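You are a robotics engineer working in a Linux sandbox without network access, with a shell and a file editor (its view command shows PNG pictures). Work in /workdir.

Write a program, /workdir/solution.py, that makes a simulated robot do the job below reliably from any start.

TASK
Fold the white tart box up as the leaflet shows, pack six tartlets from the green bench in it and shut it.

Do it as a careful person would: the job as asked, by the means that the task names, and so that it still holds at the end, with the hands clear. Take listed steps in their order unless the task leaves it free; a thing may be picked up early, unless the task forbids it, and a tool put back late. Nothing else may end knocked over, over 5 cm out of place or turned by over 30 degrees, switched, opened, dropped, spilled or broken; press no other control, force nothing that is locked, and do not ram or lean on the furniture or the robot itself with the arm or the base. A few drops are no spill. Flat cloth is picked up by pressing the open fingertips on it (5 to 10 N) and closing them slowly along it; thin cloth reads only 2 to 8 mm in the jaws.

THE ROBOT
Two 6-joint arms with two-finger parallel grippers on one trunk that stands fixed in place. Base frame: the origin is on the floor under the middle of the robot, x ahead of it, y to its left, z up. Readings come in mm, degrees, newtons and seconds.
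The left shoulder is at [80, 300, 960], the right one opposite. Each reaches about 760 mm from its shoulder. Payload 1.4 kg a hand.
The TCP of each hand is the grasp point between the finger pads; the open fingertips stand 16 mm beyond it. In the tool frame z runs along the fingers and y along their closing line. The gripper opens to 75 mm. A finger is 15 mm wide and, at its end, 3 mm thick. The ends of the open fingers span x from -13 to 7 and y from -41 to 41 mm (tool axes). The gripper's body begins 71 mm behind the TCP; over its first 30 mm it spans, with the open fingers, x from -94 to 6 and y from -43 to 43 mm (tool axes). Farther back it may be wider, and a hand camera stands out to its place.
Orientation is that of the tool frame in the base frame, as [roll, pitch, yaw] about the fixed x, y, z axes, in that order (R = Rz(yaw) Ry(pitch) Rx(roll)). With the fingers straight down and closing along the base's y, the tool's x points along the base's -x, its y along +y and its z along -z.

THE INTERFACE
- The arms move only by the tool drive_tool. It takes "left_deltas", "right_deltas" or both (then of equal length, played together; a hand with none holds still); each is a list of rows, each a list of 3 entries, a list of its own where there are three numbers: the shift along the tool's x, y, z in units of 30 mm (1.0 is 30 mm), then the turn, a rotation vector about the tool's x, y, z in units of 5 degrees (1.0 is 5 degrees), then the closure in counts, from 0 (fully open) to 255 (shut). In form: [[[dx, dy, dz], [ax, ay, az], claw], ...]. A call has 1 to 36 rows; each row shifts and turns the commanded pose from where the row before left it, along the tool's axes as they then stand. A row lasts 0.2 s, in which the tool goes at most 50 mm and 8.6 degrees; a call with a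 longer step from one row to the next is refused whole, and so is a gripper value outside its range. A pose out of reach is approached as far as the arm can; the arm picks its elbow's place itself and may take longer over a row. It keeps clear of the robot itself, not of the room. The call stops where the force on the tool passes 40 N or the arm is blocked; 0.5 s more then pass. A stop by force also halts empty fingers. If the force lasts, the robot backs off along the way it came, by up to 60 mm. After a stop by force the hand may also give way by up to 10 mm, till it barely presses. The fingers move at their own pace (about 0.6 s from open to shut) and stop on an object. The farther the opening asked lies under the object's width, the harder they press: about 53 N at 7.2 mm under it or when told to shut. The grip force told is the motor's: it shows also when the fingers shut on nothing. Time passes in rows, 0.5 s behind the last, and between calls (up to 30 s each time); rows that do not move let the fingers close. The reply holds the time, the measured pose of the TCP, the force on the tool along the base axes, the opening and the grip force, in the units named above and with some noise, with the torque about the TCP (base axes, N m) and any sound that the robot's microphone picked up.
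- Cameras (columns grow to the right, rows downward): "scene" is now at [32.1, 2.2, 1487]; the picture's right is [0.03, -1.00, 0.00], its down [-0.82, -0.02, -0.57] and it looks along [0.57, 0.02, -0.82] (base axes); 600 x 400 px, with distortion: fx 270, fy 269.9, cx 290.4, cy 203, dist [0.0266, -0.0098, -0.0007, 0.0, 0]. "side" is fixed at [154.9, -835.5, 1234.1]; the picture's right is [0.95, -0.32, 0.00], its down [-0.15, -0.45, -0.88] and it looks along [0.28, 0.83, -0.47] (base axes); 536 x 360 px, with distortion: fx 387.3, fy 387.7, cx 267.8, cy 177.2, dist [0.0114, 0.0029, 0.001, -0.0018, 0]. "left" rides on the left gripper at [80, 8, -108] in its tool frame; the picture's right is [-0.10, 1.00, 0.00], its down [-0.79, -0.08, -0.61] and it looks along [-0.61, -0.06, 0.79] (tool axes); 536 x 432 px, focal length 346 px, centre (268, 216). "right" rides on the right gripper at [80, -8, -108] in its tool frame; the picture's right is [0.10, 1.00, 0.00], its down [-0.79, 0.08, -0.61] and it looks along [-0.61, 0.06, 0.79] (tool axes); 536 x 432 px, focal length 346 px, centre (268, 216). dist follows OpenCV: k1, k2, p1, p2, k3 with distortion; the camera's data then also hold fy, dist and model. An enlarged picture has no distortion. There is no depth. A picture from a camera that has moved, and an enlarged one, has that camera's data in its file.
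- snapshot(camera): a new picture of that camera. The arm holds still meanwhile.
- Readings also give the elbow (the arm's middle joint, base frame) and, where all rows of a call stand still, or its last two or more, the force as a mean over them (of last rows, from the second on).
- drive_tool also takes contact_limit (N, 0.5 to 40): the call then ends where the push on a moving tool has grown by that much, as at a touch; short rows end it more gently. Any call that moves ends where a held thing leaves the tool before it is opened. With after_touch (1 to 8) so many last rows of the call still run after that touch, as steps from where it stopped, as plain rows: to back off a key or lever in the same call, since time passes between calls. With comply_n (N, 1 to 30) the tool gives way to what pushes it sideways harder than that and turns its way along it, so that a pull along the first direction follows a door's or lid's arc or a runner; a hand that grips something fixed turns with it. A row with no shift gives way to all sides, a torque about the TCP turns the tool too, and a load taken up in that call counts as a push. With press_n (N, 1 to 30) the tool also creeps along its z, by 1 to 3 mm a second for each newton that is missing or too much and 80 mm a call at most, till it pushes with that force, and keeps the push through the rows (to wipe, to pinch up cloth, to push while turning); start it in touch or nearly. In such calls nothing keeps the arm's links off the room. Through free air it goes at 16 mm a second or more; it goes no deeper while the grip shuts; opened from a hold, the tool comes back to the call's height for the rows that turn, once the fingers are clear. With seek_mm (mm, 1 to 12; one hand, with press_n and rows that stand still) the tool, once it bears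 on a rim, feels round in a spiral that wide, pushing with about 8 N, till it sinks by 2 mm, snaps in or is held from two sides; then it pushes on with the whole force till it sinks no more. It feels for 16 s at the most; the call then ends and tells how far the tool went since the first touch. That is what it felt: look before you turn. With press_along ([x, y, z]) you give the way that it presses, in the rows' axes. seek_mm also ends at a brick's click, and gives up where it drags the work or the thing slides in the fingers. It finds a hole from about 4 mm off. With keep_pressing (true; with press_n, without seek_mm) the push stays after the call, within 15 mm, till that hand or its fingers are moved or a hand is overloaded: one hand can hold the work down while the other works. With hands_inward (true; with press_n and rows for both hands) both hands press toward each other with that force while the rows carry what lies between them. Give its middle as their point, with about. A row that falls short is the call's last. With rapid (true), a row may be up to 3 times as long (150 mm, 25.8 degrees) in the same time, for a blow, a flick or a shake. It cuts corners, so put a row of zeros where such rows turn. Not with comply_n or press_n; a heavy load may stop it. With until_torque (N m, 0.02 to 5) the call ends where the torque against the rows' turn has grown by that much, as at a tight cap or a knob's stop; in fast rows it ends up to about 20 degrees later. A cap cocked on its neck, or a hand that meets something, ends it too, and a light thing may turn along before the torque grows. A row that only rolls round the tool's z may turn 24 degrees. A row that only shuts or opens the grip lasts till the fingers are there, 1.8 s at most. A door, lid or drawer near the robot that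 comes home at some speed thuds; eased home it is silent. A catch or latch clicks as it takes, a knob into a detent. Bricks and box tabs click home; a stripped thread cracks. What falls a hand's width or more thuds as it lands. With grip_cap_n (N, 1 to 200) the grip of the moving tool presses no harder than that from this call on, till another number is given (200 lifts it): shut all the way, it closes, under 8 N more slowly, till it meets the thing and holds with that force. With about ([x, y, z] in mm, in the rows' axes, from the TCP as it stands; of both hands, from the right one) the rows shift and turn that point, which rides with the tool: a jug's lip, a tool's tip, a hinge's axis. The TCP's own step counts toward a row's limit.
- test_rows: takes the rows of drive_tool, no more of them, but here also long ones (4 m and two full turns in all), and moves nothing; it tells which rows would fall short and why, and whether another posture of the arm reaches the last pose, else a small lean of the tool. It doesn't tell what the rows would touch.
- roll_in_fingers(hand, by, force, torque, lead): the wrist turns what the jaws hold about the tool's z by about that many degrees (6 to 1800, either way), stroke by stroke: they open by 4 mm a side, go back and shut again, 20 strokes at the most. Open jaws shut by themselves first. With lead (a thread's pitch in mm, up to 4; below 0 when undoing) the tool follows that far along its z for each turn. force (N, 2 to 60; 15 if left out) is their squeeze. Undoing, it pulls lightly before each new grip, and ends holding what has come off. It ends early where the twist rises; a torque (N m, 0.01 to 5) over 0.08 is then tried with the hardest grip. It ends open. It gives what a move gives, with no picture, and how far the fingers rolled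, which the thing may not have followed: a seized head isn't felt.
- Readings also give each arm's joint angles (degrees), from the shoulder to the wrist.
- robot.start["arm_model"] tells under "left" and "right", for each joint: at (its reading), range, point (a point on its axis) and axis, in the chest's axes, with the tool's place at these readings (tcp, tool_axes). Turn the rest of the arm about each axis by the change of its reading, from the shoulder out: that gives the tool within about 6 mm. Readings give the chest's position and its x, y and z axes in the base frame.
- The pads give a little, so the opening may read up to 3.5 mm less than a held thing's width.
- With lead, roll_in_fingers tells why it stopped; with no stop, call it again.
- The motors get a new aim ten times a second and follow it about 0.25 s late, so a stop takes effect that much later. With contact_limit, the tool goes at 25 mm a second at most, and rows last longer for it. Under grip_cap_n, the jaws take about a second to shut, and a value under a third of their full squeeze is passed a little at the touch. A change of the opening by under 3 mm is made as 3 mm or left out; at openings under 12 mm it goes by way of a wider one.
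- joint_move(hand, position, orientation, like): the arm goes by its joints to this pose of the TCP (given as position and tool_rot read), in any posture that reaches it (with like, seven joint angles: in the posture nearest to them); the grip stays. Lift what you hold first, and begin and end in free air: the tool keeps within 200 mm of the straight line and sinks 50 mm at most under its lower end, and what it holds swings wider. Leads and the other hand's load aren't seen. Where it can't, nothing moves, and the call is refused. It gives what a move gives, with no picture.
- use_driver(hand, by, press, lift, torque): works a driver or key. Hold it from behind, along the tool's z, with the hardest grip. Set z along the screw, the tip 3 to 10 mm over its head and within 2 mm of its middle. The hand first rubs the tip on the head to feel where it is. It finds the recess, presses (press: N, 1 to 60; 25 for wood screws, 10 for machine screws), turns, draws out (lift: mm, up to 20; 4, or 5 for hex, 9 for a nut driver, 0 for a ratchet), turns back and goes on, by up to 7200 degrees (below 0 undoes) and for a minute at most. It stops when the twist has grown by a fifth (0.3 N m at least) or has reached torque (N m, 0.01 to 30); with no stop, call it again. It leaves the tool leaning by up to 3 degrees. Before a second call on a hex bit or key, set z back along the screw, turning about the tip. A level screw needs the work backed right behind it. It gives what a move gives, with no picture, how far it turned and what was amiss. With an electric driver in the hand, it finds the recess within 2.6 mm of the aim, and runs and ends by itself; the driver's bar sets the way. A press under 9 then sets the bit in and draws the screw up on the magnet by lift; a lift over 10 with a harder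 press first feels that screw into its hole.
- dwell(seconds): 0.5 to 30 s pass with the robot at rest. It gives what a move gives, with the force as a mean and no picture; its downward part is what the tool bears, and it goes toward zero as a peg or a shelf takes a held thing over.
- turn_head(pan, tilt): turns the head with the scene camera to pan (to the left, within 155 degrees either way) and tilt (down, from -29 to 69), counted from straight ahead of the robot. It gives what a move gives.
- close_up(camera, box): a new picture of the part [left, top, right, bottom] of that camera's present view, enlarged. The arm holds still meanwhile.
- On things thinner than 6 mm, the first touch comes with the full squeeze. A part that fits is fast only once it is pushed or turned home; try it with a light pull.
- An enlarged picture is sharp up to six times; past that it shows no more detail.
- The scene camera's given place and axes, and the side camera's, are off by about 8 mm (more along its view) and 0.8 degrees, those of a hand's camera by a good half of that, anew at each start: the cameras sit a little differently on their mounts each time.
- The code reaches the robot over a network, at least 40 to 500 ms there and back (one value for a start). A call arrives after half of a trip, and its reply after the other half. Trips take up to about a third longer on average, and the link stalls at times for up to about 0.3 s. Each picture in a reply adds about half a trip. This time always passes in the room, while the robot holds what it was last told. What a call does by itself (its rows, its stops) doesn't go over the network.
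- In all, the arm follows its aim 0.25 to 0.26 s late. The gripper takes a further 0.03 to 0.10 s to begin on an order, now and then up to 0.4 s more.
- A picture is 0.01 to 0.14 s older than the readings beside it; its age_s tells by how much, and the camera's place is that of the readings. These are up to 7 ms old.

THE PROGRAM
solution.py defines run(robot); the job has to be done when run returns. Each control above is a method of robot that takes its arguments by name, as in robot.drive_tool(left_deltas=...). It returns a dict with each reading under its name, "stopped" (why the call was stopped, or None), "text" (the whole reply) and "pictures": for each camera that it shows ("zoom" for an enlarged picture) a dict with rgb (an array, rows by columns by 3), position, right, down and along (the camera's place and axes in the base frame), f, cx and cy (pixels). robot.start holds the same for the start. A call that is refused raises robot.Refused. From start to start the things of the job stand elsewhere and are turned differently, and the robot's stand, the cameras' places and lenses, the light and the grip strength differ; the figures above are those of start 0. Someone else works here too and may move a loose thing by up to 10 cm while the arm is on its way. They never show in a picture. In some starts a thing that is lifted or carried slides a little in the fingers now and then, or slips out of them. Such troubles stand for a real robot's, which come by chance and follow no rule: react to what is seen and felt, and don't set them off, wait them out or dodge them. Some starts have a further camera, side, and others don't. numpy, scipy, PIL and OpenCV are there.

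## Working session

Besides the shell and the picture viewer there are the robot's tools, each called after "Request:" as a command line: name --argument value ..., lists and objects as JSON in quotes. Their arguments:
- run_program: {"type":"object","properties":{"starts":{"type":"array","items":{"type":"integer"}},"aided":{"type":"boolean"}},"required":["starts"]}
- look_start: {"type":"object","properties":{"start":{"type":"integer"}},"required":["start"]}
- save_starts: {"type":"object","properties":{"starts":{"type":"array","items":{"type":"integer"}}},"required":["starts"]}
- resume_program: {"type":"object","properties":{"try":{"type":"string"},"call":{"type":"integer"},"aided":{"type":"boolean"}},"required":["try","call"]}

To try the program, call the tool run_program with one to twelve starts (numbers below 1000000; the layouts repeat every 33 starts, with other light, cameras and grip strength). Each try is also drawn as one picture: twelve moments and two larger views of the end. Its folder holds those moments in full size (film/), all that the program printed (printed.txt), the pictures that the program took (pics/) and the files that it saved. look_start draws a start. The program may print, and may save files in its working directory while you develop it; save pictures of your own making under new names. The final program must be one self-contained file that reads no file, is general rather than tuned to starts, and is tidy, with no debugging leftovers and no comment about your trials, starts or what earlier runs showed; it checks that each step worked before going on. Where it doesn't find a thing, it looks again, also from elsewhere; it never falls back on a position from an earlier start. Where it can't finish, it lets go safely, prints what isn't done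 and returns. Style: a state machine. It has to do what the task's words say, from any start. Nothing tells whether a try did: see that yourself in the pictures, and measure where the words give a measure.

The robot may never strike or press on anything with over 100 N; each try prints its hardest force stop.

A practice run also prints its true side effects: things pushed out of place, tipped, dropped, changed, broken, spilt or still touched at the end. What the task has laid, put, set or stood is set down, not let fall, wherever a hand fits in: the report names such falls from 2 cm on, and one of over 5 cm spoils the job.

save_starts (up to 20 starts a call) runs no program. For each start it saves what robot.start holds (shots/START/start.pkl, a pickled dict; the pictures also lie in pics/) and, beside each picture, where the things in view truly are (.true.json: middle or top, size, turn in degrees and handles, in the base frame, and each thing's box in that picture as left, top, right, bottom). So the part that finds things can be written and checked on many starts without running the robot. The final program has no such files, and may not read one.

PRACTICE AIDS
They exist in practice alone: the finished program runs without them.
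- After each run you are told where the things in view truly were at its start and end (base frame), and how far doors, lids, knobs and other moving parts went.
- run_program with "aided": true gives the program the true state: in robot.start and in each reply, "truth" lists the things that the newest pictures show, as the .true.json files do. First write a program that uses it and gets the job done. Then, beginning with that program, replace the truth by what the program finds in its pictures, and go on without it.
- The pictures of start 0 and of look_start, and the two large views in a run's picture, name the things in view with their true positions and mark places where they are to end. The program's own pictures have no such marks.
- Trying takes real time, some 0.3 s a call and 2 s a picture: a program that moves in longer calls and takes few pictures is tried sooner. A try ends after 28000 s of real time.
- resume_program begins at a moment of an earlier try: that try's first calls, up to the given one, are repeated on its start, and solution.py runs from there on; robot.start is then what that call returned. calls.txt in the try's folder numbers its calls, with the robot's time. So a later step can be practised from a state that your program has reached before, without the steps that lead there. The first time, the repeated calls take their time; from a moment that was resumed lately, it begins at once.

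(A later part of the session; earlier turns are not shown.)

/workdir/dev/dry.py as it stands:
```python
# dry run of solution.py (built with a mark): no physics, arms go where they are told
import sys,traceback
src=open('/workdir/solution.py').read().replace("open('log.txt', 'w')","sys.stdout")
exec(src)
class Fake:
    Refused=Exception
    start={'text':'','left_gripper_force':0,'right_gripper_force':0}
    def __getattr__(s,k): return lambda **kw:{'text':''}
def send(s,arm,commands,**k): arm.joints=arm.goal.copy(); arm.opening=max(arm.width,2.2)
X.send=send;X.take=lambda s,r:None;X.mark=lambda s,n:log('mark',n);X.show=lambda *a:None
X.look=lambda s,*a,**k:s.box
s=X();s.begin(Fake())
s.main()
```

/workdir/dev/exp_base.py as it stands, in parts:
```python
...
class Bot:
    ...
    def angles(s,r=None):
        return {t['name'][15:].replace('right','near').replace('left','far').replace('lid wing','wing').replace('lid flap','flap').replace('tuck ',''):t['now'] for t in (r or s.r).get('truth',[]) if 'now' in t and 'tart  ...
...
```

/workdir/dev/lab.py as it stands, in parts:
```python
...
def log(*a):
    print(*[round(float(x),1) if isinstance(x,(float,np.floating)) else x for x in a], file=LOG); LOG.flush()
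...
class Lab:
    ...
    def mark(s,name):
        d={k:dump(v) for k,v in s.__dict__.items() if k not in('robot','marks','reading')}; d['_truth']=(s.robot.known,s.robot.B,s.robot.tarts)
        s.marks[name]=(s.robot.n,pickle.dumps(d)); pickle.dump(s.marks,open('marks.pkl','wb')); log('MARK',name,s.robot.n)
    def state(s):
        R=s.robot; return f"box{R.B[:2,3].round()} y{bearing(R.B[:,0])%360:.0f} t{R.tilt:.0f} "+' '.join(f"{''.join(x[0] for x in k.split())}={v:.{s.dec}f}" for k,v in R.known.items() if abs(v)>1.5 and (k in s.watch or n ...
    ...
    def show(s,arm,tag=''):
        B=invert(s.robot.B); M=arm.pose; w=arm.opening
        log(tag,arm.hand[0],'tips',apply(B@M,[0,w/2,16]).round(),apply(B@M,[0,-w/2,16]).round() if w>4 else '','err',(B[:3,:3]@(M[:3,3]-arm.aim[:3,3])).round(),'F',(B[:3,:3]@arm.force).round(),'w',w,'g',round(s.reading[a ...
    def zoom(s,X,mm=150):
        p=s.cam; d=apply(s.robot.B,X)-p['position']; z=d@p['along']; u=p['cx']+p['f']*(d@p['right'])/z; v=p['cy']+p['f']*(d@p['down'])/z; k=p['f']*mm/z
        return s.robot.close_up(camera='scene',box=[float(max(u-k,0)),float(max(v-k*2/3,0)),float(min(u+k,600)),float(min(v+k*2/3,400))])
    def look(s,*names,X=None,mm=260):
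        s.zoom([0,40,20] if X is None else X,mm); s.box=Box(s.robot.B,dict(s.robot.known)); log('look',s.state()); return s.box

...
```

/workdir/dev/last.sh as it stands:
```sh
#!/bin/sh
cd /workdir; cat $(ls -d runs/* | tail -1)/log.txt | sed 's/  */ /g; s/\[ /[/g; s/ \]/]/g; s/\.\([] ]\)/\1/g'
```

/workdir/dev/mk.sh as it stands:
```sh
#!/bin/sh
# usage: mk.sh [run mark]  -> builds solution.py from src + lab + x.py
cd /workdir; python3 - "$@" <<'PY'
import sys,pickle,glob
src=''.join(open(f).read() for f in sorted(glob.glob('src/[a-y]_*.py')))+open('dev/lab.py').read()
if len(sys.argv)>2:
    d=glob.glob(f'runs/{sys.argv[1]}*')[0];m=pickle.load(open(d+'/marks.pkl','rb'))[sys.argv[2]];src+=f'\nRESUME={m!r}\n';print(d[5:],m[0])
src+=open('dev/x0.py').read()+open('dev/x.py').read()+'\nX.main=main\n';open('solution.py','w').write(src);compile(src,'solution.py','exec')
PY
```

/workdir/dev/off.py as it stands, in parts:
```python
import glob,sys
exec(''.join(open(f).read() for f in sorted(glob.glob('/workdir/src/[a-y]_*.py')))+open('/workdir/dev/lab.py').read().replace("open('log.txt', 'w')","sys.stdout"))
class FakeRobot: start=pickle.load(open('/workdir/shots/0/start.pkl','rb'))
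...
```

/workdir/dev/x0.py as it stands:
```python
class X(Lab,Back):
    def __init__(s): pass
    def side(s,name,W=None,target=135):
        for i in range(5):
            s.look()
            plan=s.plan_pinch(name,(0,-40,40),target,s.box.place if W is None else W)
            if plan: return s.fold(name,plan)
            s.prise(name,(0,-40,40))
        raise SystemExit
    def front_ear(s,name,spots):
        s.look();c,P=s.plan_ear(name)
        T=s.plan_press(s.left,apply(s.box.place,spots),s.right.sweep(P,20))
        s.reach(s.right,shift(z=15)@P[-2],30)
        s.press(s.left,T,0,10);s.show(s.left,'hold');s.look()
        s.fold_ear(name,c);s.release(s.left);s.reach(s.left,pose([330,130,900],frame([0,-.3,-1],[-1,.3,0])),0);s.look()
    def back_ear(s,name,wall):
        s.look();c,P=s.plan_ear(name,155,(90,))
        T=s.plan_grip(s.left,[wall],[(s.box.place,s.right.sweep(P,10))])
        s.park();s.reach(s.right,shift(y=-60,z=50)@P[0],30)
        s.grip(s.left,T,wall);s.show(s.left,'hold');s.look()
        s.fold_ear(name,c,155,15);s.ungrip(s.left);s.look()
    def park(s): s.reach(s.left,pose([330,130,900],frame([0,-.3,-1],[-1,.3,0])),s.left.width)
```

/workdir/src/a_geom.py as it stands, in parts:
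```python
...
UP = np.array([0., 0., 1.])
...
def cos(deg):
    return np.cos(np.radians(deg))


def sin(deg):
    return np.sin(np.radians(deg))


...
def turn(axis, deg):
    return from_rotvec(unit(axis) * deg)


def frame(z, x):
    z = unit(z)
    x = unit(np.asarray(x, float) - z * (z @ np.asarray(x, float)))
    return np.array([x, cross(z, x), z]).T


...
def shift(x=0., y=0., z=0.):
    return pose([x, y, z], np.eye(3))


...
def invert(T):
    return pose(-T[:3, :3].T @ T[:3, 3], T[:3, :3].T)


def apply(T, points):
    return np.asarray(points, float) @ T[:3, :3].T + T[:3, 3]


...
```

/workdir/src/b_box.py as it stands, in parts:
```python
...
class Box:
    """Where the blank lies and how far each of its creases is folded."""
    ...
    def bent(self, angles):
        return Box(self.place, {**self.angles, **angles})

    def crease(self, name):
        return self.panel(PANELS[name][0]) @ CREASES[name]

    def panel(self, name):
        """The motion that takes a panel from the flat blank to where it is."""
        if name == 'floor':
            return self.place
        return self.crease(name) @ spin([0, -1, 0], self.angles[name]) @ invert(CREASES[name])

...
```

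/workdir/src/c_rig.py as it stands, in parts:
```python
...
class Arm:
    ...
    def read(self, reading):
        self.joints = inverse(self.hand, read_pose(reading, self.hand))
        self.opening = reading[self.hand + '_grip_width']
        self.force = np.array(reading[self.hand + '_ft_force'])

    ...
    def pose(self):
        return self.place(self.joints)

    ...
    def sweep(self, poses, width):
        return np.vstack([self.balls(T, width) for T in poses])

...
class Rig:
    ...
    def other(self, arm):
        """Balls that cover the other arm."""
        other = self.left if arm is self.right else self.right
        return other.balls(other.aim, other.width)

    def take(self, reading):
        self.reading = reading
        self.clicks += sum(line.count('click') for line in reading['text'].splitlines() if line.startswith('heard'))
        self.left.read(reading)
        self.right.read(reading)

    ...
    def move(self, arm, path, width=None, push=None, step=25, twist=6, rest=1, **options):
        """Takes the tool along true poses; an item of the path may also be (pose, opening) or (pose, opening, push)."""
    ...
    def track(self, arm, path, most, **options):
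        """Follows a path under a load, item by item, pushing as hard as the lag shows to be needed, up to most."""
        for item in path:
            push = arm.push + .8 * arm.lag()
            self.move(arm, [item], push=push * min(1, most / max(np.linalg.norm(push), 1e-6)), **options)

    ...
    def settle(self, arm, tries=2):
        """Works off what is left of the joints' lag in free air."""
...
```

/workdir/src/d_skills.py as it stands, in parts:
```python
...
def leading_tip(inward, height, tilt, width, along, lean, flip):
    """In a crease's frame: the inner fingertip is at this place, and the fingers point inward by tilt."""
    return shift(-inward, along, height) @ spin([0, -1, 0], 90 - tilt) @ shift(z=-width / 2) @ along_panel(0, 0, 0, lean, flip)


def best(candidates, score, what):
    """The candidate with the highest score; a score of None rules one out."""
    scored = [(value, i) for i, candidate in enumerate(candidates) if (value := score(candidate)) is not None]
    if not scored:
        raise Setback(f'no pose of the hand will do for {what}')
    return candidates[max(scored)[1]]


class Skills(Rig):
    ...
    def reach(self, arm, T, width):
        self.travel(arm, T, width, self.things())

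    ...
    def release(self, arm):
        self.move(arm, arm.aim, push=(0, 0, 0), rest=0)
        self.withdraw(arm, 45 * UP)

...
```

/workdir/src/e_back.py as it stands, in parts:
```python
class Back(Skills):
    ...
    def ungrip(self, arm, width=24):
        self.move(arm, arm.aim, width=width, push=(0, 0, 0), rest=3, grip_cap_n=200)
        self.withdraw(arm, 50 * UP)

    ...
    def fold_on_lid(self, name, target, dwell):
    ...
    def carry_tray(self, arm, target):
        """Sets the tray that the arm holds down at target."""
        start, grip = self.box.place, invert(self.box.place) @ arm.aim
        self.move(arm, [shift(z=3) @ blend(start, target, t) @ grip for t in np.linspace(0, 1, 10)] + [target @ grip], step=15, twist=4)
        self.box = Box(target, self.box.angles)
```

```bash
cd /workdir; cat > src/f_shut.py <<'E'


class Shut(Back):
    def plan_tips(self, arm, crease, points, what, obstacles=None):
        """The best way to lead a fingertip through points (inward, height, tilt, opening) of a crease's frame."""
        def score(choice):
            room = min(arm.room(crease @ leading_tip(*point, *choice), point[3], obstacles) for point in points)
            return min(room, 10) - .1 * abs(choice[1]) - .05 * abs(choice[0]) if room > 3 else None

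        choice = best([(along, lean, flip) for along in (0, -30, 30) for lean in (0, -12, 12, -24, 24, -36, 36) for flip in (1, -1)], score, what)
        log(what, choice, score(choice))
        return choice

    def shut_lid(self):
        left, right, box = self.left, self.right, self.box
        back, front = box.crease('back wall'), box.crease('front wall')
        forward = -back[:3, 0]
        arc = [(45 * sin(a) - 4.4 * cos(a), 49.6 + 45 * cos(a) + 4.4 * sin(a), 45, 54) for a in np.linspace(0, 64, 7)]
        points = [(-205, 130, 45, 54), (-150, 80, 45, 54), (-80, 90, 45, 54)] + arc
        grip = self.plan_tips(right, back, points, 'pushing the lid over')
        path = [back @ leading_tip(*point, *grip) for point in points]
        stops = [(-45, 60, 60, 0), (-20, 28, 60, 0), (-3, 26, 60, 0), (-45, 100, 60, 0), (20, 100, 60, 0), (14, 58, 60, 0)]
        tuck = self.plan_tips(left, front, stops, 'tucking the flap in', right.sweep(path, 54))
        stop = [front @ leading_tip(*point, *tuck) for point in stops]
        self.reach(left, stop[0], 0)
        self.move(left, stop[1])
        self.settle(left)
        self.move(left, stop[2], step=6)
        self.reach(right, path[0], 54)
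        self.move(right, path[1:3], step=15); self.show(right, 'under'); self.look()
        self.move(right, path[3], step=15, push=2 * forward); self.show(right, 'upright'); self.look()
        self.move(left, left.aim, push=-2 * forward)
        for T in path[4:]:
            self.track(right, [T], 8, step=8); self.show(right, 'arc')
        self.look(); self.mark('lid')
        self.tuck = tuck
        self.tuck_flap()

    def tuck_flap(self):
        left, right, box, tuck = self.left, self.right, self.box, self.tuck
        front = box.crease('front wall')

        def at(lid, flap, clear=0):
            point = apply(invert(front) @ box.bent({'lid': lid, 'flap': flap}).panel('flap'), [0, 275.9 + 19, -1.5])
            return front @ leading_tip(-point[0] - clear, point[2], 60, 0, *tuck)

        lid, flap = box.angles['lid'], box.angles['flap']
        self.move(left, front @ leading_tip(-35, 40, 60, 0, *tuck), push=(0, 0, 0), rest=0)
        self.move(left, at(lid, flap, 30))
        self.settle(left); self.look()
        for a in np.linspace(flap, 106, 5):
            self.track(left, [at(lid, a)], 10, step=6); self.show(left, 'tuck')
        self.look()
        for a in np.linspace(lid, 169 - box.angles['back wall'], 4)[1:]:
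            self.track(left, [at(a, 104)], 10, step=6); self.show(left, 'down')
        self.look()
        self.move(left, left.aim @ shift(z=-30), push=(0, 0, 0)); self.show(left, 'off'); self.look()
        self.mark('tucked')
        self.move(left, [front @ leading_tip(*p, *tuck) for p in ((-15, 100, 60, 0), (28, 100, 50, 0))])
        for z in (70, 60, 53, 53):
            self.track(left, [front @ leading_tip(28, z, 50, 0, *tuck)], 10, step=6); self.show(left, 'press')
        self.move(right, right.aim @ shift(z=-50), push=(0, 0, 0)); self.look()
        self.take(self.robot.dwell(seconds=30))
        self.release(left); self.look()
        self.take(self.robot.dwell(seconds=10)); self.look()
E
sed -i 's/class X(Lab,Back)/class X(Lab,Shut)/' dev/x0.py
cat > dev/x.py <<'E'
def main(s):
    s.watch=('near wing','far wing','back wall','lid','flap');s.dec=0
    L,R=s.left,s.right
    W=pose([410,-170,750],turn(UP,168))
    s.carry_tray(L,W);s.look()
    s.fold_on_lid('flap',110,0);s.reach(R,pose([420,-480,1000],frame([.5,-.2,-1],[-1,0,0])),30);s.ungrip(L,26);s.look();s.mark('flap')
    s.shut_lid()
E
dev/mk.sh 075 wings; python3 dev/dry.py 2>&1 | tail -20
```

```text
075_start0 296
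flap (0, -15, (0, -25, -1)) 9.1
mark flap
pushing the lid over (0, -12, -1) 8.8
tucking the flap in (0, 0, 1) 10.0
mark lid
Traceback (most recent call last):
  File "/workdir/dev/dry.py", line 13, in <module>
    s.main()
    ~~~~~~^^
  File "<string>", line 1143, in main
  File "<string>", line 1018, in shut_lid
  File "<string>", line 1030, in tuck_flap
  File "<string>", line 436, in move
  File "<string>", line 335, in lead
Setback: a pose is out of reach
```

Request:
resume_program --try "075_start0" --call 296 --aided true

```text
start 0: the program ran to its end; ended at 822 s after 64 calls; force stops 0; side effects: tart box lid is still touched; picture: runs/078_start0/film.png
truly, at the start (base frame, mm): white tart box middle [441.0, -94.0, 751.0], turned 165.0 degrees; tartlet middle [388.0, 171.0, 760.0], turned -89.0 degrees; white tart box inside top [441.0, -96.0, 753.0], turned 165.0 degrees; tartlet middle [389.0, 295.0, 760.0], turned -41.0 degrees; tartlet middle [580.0, 150.0, 760.0], turned 87.0 degrees; tartlet middle [463.0, 152.0, 760.0], turned -25.0 degrees; tartlet middle [619.0, 256.0, 760.0], turned 123.0 degrees; tartlet middle [482.0, 294.0, 760.0], turned 22.0 degrees; white tart box right side middle [317.0, -60.0, 751.0], turned to 0.0 degrees (shut 90.0, open 0.0); white tart box right back ear middle [290.0, -160.0, 751.0], turned to 0.0 degrees (shut 90.0, open 0.0); white tart box right front ear middle [345.0, 41.0, 751.0], turned to -0.0 degrees (shut 90.0, open 0.0); white tart box back wall middle [414.0, -194.0, 751.0], turned to -0.0 degrees (shut 90.0, open 0.0); white tart box right lid wing middle [273.0, -261.0, 751.0], turned to 0.0 degrees (shut 90.0, open 0.0); white tart box front wall middle [468.0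, 6.0, 751.0], turned to -0.0 degrees (shut 90.0, open 0.0); white tart box wall top middle [476.0, 33.0, 751.0], turned to -0.0 degrees (shut 90.0, open 0.0); white tart box inner wall middle [483.0, 59.0, 751.0], turned to -0.0 degrees (shut 90.0, open 0.0)
truly, at the end (base frame, mm): white tart box middle [424.0, -120.0, 751.0], turned 164.0 degrees; tartlet middle [388.0, 171.0, 760.0], turned -89.0 degrees; white tart box inside top [423.0, -121.0, 753.0], turned 164.0 degrees; tartlet middle [389.0, 295.0, 760.0], turned -41.0 degrees; tartlet middle [580.0, 150.0, 760.0], turned 87.0 degrees; tartlet middle [463.0, 152.0, 760.0], turned -25.0 degrees; tartlet middle [619.0, 256.0, 760.0], turned 123.0 degrees; tartlet middle [482.0, 294.0, 760.0], turned 22.0 degrees; white tart box lid middle [390.0, -238.0, 863.0], turned to 27.6 degrees (shut 90.0, open 0.0); white tart box wall top middle [444.0, -47.0, 801.0], turned to 75.9 degrees (shut 90.0, open 0.0); white tart box lid flap middle [390.0, -238.0, 950.0], turned to 56.1 degrees (shut 90.0, open 0.0); white tart box inner wall middle [443.0, -50.0, 778.0], turned to 103.0 degrees (shut 90.0, open 0.0); white tart box back wall middle [398.0, -211.0, 771.0], turned to 51.7 degrees (shut 90.0, open 0.0); white tart box front wall middle [445.0, -43.0, 776.0], turned to 89.6 degrees (shut 90.0, open 0.0); white tart box right lid wing middle [300.0, -194.0, 869.0], turned to 90.9 degrees (shut 90.0, open 0.0); white tart box left lid wing middle [491.0, -248.0, 869.0], turned to 90.9 degrees (shut 90.0, open 0.0)
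truly, parts that move: white tart box right side turns from 90 (shut) to 0 (open) degrees: 0 at the start, 0 to 90.4 on the way, 90.2 at the end; white tart box right back ear turns from 90 (shut) to 0 (open) degrees: 0 at the start, 0 to 99.6 on the way, 95 at the end; white tart box right front ear turns from 90 (shut) to 0 (open) degrees: -0 at the start, -0 to 89.6 on the way, 89.6 at the end; white tart box back wall turns from 90 (shut) to 0 (open) degrees: -0 at the start, -0 to 90.9 on the way, 51.7 at the end; white tart box right lid wing turns from 90 (shut) to 0 (open) degrees: 0 at the start, 0 to 151.9 on the way, 90.9 at the end; white tart box front wall turns from 90 (shut) to 0 (open) degrees: -0 at the start, -0 to 90.2 on the way, 89.6 at the end; white tart box wall top turns from 90 (shut) to 0 (open) degrees: -0 at the start, -0 to 79.7 on the way, 75.9 at the end; white tart box inner wall turns from 90 (shut) to 0 (open) degrees: -0 at the start, -0 to 103 on the way, 103 at the end
```

```bash
cd /workdir; dev/last.sh
```

```text
 ~moved [-10 -10] drive_tool ['carry_tray:980']
look box[409 -170] y168 t1 bw=38 nw=91 fw=91
flap (0, -15, (0, -25, -1)) 9.1
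in r tips [1 244 147] [0 262 123] err [-0 -0 0] F [-4 8 -1] w 30.0 g 0 box[410 -170] y168 t1 bw=38 nw=91 fw=91
shut r tips [1 252 136] err [-0 -1 0] F [-4 8 0] w 1.9 g 53 box[410 -170] y168 t1 bw=38 nw=91 fw=91
top r tips [5 245 95] err [-4 -2 2] F [-1 1 4] w 2.2 g 53 box[414 -168] y169 t0 bw=38 nw=91 fw=91 f=108
look box[414 -168] y169 t0 bw=38 nw=91 fw=91 f=108
look box[413 -170] y169 t0 bw=38 nw=91 fw=91 f=56
MARK flap 313
pushing the lid over (0, -12, -1) 8.8
tucking the flap in (0, 0, 1) 10.0
under r tips [2 162 92] [2 200 54] err [1 -2 1] F [-5 5 -2] w 54.0 g 0 box[415 -166] y169 t0 bw=54 nw=91 fw=91 f=56
look box[415 -166] y169 t0 bw=54 nw=91 fw=91 f=56
upright r tips [4 83 99] [4 120 60] err [3 -5 2] F [-5 4 -2] w 54.0 g 0 box[415 -166] y169 t1 bw=87 nw=91 fw=91 l=4 f=56
look box[415 -166] y169 t1 bw=87 nw=91 fw=91 l=4 f=56
arc r tips [4 79 97] [5 117 59] err [3 -0 1] F [-6 5 -3] w 54.0 g 0 box[415 -166] y169 t0 bw=90 nw=91 fw=91 l=4 f=56
arc r tips [2 72 97] [2 110 59] err [1 2 2] F [-7 6 -2] w 54.0 g 0 box[415 -167] y169 t4 bw=90 nw=91 fw=91 l=7 f=56
arc r tips [-0 74 79] [-0 109 37] err [-2 4 2] F [-3 8 2] w 54.0 g 0 box[416 -167] y169 t6 bw=91 nw=91 fw=91 l=14 f=56
arc r tips [-0 57 87] [-0 96 49] err [-1 1 0] F [-0 8 6] w 54.0 g 0 box[415 -166] y169 t5 bw=91 nw=91 fw=91 l=33 f=56
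arc r tips [-1 53 80] [-1 91 42] err [0 2 -1] F [-0 8 5] w 53.6 g 0 box[414 -165] y168 t4 bw=91 nw=91 fw=91 l=47 f=56
arc r tips [2 45 72] [1 83 34] err [6 -2 -2] F [-1 6 5] w 54.0 g 0 box[412 -163] y167 t0 bw=91 nw=91 fw=91 l=57 f=56
look box[412 -163] y167 t0 bw=91 nw=91 fw=91 l=57 f=56
MARK lid 331
 ~moved [0 9] drive_tool ['shut_lid:1018', 'tuck_flap:1029']
look box[412 -153] y166 t0 bw=91 nw=91 fw=91 l=51 f=56
tuck l tips [-2 -57 121] err [-0 -3 -4] F [13 -4 2] w 0.0 g 40 box[412 -152] y166 t0 bw=91 nw=91 fw=91 l=49 f=56
tuck l tips [-3 -53 119] err [-1 -1 -1] F [-1 -3 3] w 0.0 g 40 box[412 -151] y166 t0 bw=91 nw=91 fw=91 l=49 f=56
tuck l tips [-3 -49 116] err [-1 1 -1] F [-1 -3 3] w 0.0 g 41 box[412 -151] y166 t0 bw=91 nw=91 fw=91 l=48 f=56
tuck l tips [-1 -47 111] err [1 -1 -3] F [5 -2 2] w 0.0 g 41 box[412 -151] y166 t0 bw=91 nw=91 fw=91 l=49 f=56
tuck l tips [1 -44 106] err [3 -1 -6] F [13 -4 2] w 0.0 g 40 box[412 -151] y166 t0 bw=91 nw=91 fw=91 l=49 f=56
look box[412 -151] y166 t0 bw=91 nw=91 fw=91 l=49 f=56
down l tips [-3 -49 98] err [-1 1 3] F [-1 1 3] w 0.0 g 40 box[412 -151] y166 t0 bw=91 nw=91 fw=91 l=49 f=56
down l tips [-3 -54 80] err [-1 -0 2] F [1 -0 4] w 0.0 g 40 box[412 -151] y166 t0 bw=91 nw=91 fw=91 l=49 f=56
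down l tips [-2 -56 62] err [-0 1 2] F [0 1 3] w 0.0 g 41 box[412 -151] y166 t0 bw=91 nw=91 fw=91 l=49 f=56
look box[412 -151] y166 t0 bw=91 nw=91 fw=91 l=49 f=56
off l tips [1 -88 71] err [2 -5 -4] F [-7 1 -4] w 0.0 g 41 box[412 -151] y166 t0 bw=91 nw=91 fw=91 l=49 f=56
look box[412 -151] y166 t0 bw=91 nw=91 fw=91 l=49 f=56
MARK tucked 347
press l tips [-0 -36 66] err [1 -0 -5] F [-2 -1 4] w 0.0 g 41 box[413 -147] y165 t0 bw=91 nw=91 fw=91 l=44 f=56
press l tips [-4 -35 60] err [-3 -0 -1] F [-1 -1 4] w 0.0 g 41 box[413 -147] y165 t0 bw=91 nw=91 fw=91 l=44 f=56
press l tips [-4 -35 52] err [-3 0 -2] F [-0 -0 3] w 0.0 g 41 box[413 -147] y165 t0 bw=91 nw=91 fw=91 l=45 f=56
press l tips [-6 -34 53] err [-4 1 -2] F [-2 -1 3] w 0.0 g 41 box[413 -147] y165 t0 bw=91 nw=91 fw=91 l=45 f=56
 ~moved [11 27] drive_tool ['shut_lid:1018', 'tuck_flap:1043']
look box[424 -120] y164 t0 bw=52 nw=91 fw=91 l=28 f=56
look box[424 -120] y164 t0 bw=52 nw=91 fw=91 l=28 f=56
look box[424 -120] y164 t0 bw=52 nw=91 fw=91 l=28 f=56
```

```bash
cd /workdir; python3 - <<'E'
p='/workdir/src/f_shut.py';t=open(p).read()
t=t[:t.index("    def shut_lid")]+'''    def shut_lid(self):
        left, right, box = self.left, self.right, self.box
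        back, front = box.crease('back wall'), box.crease('front wall')
        forward = -back[:3, 0]
        arc = [(45 * sin(a) - 4.4 * cos(a), 49.6 + 45 * cos(a) + 4.4 * sin(a), 45, 56) for a in (0, 15, 30, 45, 58, 70)]
        points = [(-205, 130, 45, 56), (-150, 80, 45, 56), (-80, 90, 45, 56)] + arc
        grip = self.plan_tips(right, back, points, 'pushing the lid over')
        path = [back @ leading_tip(*point, *grip) for point in points]
        stops = [(-45, 70, 60, 0), (-20, 41, 60, 0), (-4, 39, 60, 0)]
        choice = self.plan_tips(left, front, stops, 'backing the front wall', right.sweep(path, 56))
        stop = [front @ leading_tip(*point, *choice) for point in stops]
        self.reach(left, stop[0], 0)
        self.move(left, stop[1])
        self.settle(left)
        self.move(left, stop[2], step=6)
        self.reach(right, path[0], 56)
        self.move(right, path[1:3], step=15); self.show(right, 'under')
        self.move(right, path[3], step=15, push=2 * forward); self.show(right, 'upright')
        self.move(left, left.aim, push=-2 * forward)
        for T in path[4:] + path[-1:]:
            self.track(right, [T], 7, step=8); self.look(); self.show(right, 'arc' + str(right.push))
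        self.move(right, right.aim, push=right.push - forward * (right.push @ forward - .5)); self.look(); self.show(right, 'eased')
        self.move(left, stop[0], push=(0, 0, 0), rest=0)
        self.look(); self.mark('lid')
        self.tuck_flap()

    def tuck_flap(self):
        left, right = self.left, self.right
        front = self.box.crease('front wall')
        points = [(-45, 90, 35, -75), (-30, 64, 35, -75), (-10, 62, 35, -75), (4, 60, 33, -70), (15, 58, 30, -62), (15, 58, 20, -52), (15, 58, 10, -45),
                  (-9, 53, 10, -55), (-9, 43, 10, -55)]
        choice = self.plan_tips(left, front, points, 'tucking the flap in', self.other(left))
        items = [(front @ leading_tip(*point, *choice), -point[3]) for point in points]
        self.reach(left, *items[0])
        self.move(left, items[1:2])
        self.settle(left); self.look(); self.show(left, 'ready')
        for item in items[2:5] + items[4:]:
            self.track(left, [item], 9, step=6); self.look(); self.show(left, 'tuck' + str(left.push))
        self.mark('tucked')
        self.move(right, right.aim @ shift(z=-50), push=(0, 0, 0)); self.look()
        self.take(self.robot.dwell(seconds=30))
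        self.release(left); self.look()
        self.take(self.robot.dwell(seconds=10)); self.look()
'''
t=t.replace("choice), point[3], obstacles)","choice), abs(point[3]), obstacles)")
open(p,'w').write(t)
p='/workdir/dev/lab.py';t=open(p).read()
t=t.replace("    def look(s,*names,X=None,mm=260):\n        s.zoom([0,40,20] if X is None else X,mm); s.box=Box(s.robot.B,dict(s.robot.known)); log('look',s.state()); return s.box","    quiet=False\n    def look(s,*names,X=None,mm=260):\n        s.zoom([0,40,20] if X is None else X,mm); s.box=Box(s.robot.B,dict(s.robot.known))\n        if not s.quiet: log('look',s.state())\n        return s.box")
open(p,'w').write(t)
E
cat > dev/x.py <<'E'
def main(s):
    s.watch=('near back ear','back wall','lid','flap');s.quiet=True
    s.shut_lid();log(s.state())
E
dev/mk.sh 078 flap; python3 dev/dry.py 2>&1 | tail
```

```text
078_start0 313
pushing the lid over (0, -12, -1) 8.8
backing the front wall (0, 0, 1) 10.0
mark lid
tucking the flap in (0, 24, 1) 7.6
mark tucked
box[ 413. -170.] y169 t0 nbe=90 bw=38 f=56
```

Request:
resume_program --try "078_start0" --call 313 --aided true

```text
start 0: the program ran to its end; ended at 776 s after 45 calls; force stops 0; side effects: tart box lid is still touched; tart box flap is still touched; picture: runs/079_start0/film.png
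truly, at the start (base frame, mm): white tart box middle [441.0, -94.0, 751.0], turned 165.0 degrees; tartlet middle [388.0, 171.0, 760.0], turned -89.0 degrees; white tart box inside top [441.0, -96.0, 753.0], turned 165.0 degrees; tartlet middle [389.0, 295.0, 760.0], turned -41.0 degrees; tartlet middle [580.0, 150.0, 760.0], turned 87.0 degrees; tartlet middle [463.0, 152.0, 760.0], turned -25.0 degrees; tartlet middle [619.0, 256.0, 760.0], turned 123.0 degrees; tartlet middle [482.0, 294.0, 760.0], turned 22.0 degrees; white tart box right side middle [317.0, -60.0, 751.0], turned to 0.0 degrees (shut 90.0, open 0.0); white tart box right back ear middle [290.0, -160.0, 751.0], turned to 0.0 degrees (shut 90.0, open 0.0); white tart box right front ear middle [345.0, 41.0, 751.0], turned to -0.0 degrees (shut 90.0, open 0.0); white tart box back wall middle [414.0, -194.0, 751.0], turned to -0.0 degrees (shut 90.0, open 0.0); white tart box right lid wing middle [273.0, -261.0, 751.0], turned to 0.0 degrees (shut 90.0, open 0.0); white tart box front wall middle [468.0, 6.0, 751.0], turned to -0.0 degrees (shut 90.0, open 0.0); white tart box wall top middle [476.0, 33.0, 751.0], turned to -0.0 degrees (shut 90.0, open 0.0); white tart box inner wall middle [483.0, 59.0, 751.0], turned to -0.0 degrees (shut 90.0, open 0.0)
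truly, at the end (base frame, mm): white tart box middle [440.0, -155.0, 751.0], turned 163.0 degrees; tartlet middle [388.0, 171.0, 760.0], turned -89.0 degrees; white tart box inside top [440.0, -156.0, 753.0], turned 163.0 degrees; tartlet middle [389.0, 295.0, 760.0], turned -41.0 degrees; tartlet middle [463.0, 152.0, 760.0], turned -25.0 degrees; tartlet middle [482.0, 294.0, 760.0], turned 22.0 degrees; white tart box lid flap middle [448.0, -129.0, 889.0], turned to 93.2 degrees (shut 90.0, open 0.0); white tart box back wall middle [415.0, -236.0, 775.0], turned to 76.5 degrees (shut 90.0, open 0.0); white tart box lid middle [429.0, -191.0, 852.0], turned to 58.2 degrees (shut 90.0, open 0.0); white tart box left back ear middle [491.0, -249.0, 775.0], turned to 91.3 degrees (shut 90.0, open 0.0); white tart box wall top middle [463.0, -82.0, 801.0], turned to 76.0 degrees (shut 90.0, open 0.0); white tart box right lid wing middle [339.0, -147.0, 841.0], turned to 90.3 degrees (shut 90.0, open 0.0); white tart box inner wall middle [462.0, -86.0, 778.0], turned to 102.9 degrees (shut 90.0, open 0.0); white tart box left lid wing middle [529.0, -206.0, 841.0], turned to 89.0 degrees (shut 90.0, open 0.0); white tart box front wall middle [464.0, -79.0, 776.0], turned to 89.6 degrees (shut 90.0, open 0.0); white tart box right front ear middle [392.0, -60.0, 776.0], turned to 89.6 degrees (shut 90.0, open 0.0)
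truly, parts that move: white tart box right side turns from 90 (shut) to 0 (open) degrees: 0 at the start, 0 to 90.2 on the way, 90.2 at the end; white tart box right back ear turns from 90 (shut) to 0 (open) degrees: 0 at the start, 0 to 94.1 on the way, 92 at the end; white tart box right front ear turns from 90 (shut) to 0 (open) degrees: -0 at the start, -0 to 89.9 on the way, 89.6 at the end; white tart box back wall turns from 90 (shut) to 0 (open) degrees: -0 at the start, -0 to 90.6 on the way, 76.5 at the end; white tart box right lid wing turns from 90 (shut) to 0 (open) degrees: 0 at the start, 0 to 91 on the way, 90.3 at the end; white tart box front wall turns from 90 (shut) to 0 (open) degrees: -0 at the start, -0 to 90.4 on the way, 89.6 at the end; white tart box wall top turns from 90 (shut) to 0 (open) degrees: -0 at the start, -0 to 77.5 on the way, 76 at the end; white tart box inner wall turns from 90 (shut) to 0 (open) degrees: -0 at the start, -0 to 103 on the way, 102.9 at the end
```

```bash
cd /workdir; dev/last.sh
```

```text
pushing the lid over (0, -12, -1) 8.8
backing the front wall (0, 0, 1) 10.0
under r tips [3 162 91] [3 202 52] err [2 -2 -0] F [-6 6 -2] w 55.9 g 0 box[415 -165] y169 t0 nbe=90 bw=54 f=56
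upright r tips [6 85 99] [5 123 59] err [2 -5 2] F [-7 6 -2] w 55.9 g 0 box[417 -165] y169 t0 nbe=90 bw=88 l=4 f=56
arc[-0.3 0.7 0.3] r tips [5 77 98] [5 116 58] err [2 -0 2] F [-5 5 -2] w 55.9 g 0 box[417 -165] y169 t0 nbe=90 bw=90 l=6 f=56
arc[0 1 -0.4] r tips [3 70 92] [4 110 53] err [-1 4 1] F [-5 7 1] w 55.9 g 0 box[417 -165] y170 t0 nbe=90 bw=91 l=15 f=56
arc[0.6 2.9 -1.7] r tips [2 57 86] [2 97 47] err [-1 1 1] F [0 6 4] w 55.9 g 0 box[417 -165] y169 t0 nbe=91 bw=91 l=32 f=56
arc[0.7 3.8 -2.1] r tips [3 48 79] [3 88 40] err [-0 -1 1] F [-1 6 6] w 55.9 g 0 box[417 -165] y169 t0 nbe=91 bw=91 l=48 f=56
arc[0.2 3.3 -1.7] r tips [3 42 73] [3 81 33] err [0 -2 2] F [-2 5 6] w 55.9 g 0 box[417 -165] y169 t0 nbe=91 bw=91 l=60 f=56
arc[-0.5 2.6 -1.4] r tips [3 42 72] [3 81 33] err [0 -2 2] F [-1 4 4] w 55.9 g 0 box[417 -165] y169 t0 nbe=91 bw=91 l=60 f=56
eased r tips [3 42 72] [4 82 32] err [0 -2 1] F [-1 2 6] w 56.2 g 1 box[417 -165] y169 t0 nbe=91 bw=91 l=61 f=56
MARK lid 338
tucking the flap in (0, 24, 1) 7.6
ready l tips [1 -104 66] [2 -43 109] err [1 7 1] F [-8 3 -1] w 75.1 g 0 box[417 -167] y169 t0 nbe=89 bw=86 l=73 f=56
tuck[-0.6 1.4 1.2] l tips [-0 -94 62] [-1 -32 105] err [-1 -3 -2] F [11 -5 1] w 75.1 g 0 box[417 -167] y169 t0 nbe=89 bw=86 l=73 f=56
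tuck[-0.3 0.9 1.1] l tips [-2 -78 62] [-2 -18 101] err [-2 -0 1] F [9 -7 1] w 72.2 g 0 box[417 -167] y169 t0 nbe=89 bw=86 l=73 f=56
tuck[-0.1 0.6 0.8] l tips [-3 -74 64] [-4 -19 95] err [-4 -7 4] F [9 -9 3] w 62.5 g 4 box[417 -167] y169 t0 nbe=89 bw=86 l=72 f=56
tuck[0.6 -1.3 -1.3] l tips [-3 -74 62] [-4 -19 93] err [-4 -7 3] F [11 -10 4] w 63.3 g 6 box[417 -167] y169 t0 nbe=89 bw=85 l=74 f=54
tuck[1.2 -3 -3] l tips [-1 -54 91] [-3 -4 116] err [-10 8 35] F [13 -15 10] w 56.2 g 32 box[423 -166] y166 t0 nbe=89 bw=82 l=63 f=72
 ~moved [12 5] drive_tool ['tuck_flap:1032', 'track:447']
tuck[3.7 -2.2 -7.9] l tips [-3 -25 115] [-4 22 134] err [-22 27 60] F [13 -14 17] w 50.3 g 46 box[435 -160] y164 t0 nbe=89 bw=74 l=57 f=87
tuck[3.9 0.5 -8.1] l tips [-7 -36 101] [-10 18 121] err [-31 33 50] F [-3 3 11] w 57.7 g 20 box[439 -155] y163 t0 nbe=94 bw=77 l=59 f=90
FAILED Setback('stopped in row 4 (left hand): the arm was blocked; the commanded pose is now the measured one') ['main:1133', 'shut_lid:1019', 'tuck_flap:1032', 'track:447', 'move:441', 'send:416']
```

```bash
cd /workdir; ls; ls src dev; wc -l src/* dev/*.py
```

```text
__pycache__
dev
m.png
m2.png
pics
runs
shots
solution.py
src
start0
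dev:
ba.py
boxm.py
cal.py
cal2.py
dry.py
e1.py
e2.py
e3.py
e4.py
e5.py
e6.py
exp_base.py
fitflat.py
fits.pkl
gapfit.py
gapfit2.py
kin.py
lab.py
last.sh
lib.py
mk.sh
mkr.py
mont.py
off.py
rect.npy
rect.py
t.py
x.py
x0.py

src:
a_geom.py
b_box.py
c_rig.py
d_skills.py
e_back.py
f_shut.py
   153 src/a_geom.py
    92 src/b_box.py
   264 src/c_rig.py
   360 src/d_skills.py
   112 src/e_back.py
    56 src/f_shut.py
    18 dev/ba.py
    69 dev/boxm.py
    48 dev/cal.py
    38 dev/cal2.py
    13 dev/dry.py
    24 dev/e1.py
    28 dev/e2.py
    24 dev/e3.py
    20 dev/e4.py
    97 dev/e5.py
   134 dev/e6.py
   143 dev/exp_base.py
    70 dev/fitflat.py
    21 dev/gapfit.py
    22 dev/gapfit2.py
    17 dev/kin.py
    69 dev/lab.py
   129 dev/lib.py
     6 dev/mkr.py
    14 dev/mont.py
     5 dev/off.py
    35 dev/rect.py
    10 dev/t.py
     3 dev/x.py
    22 dev/x0.py
  2116 total
```

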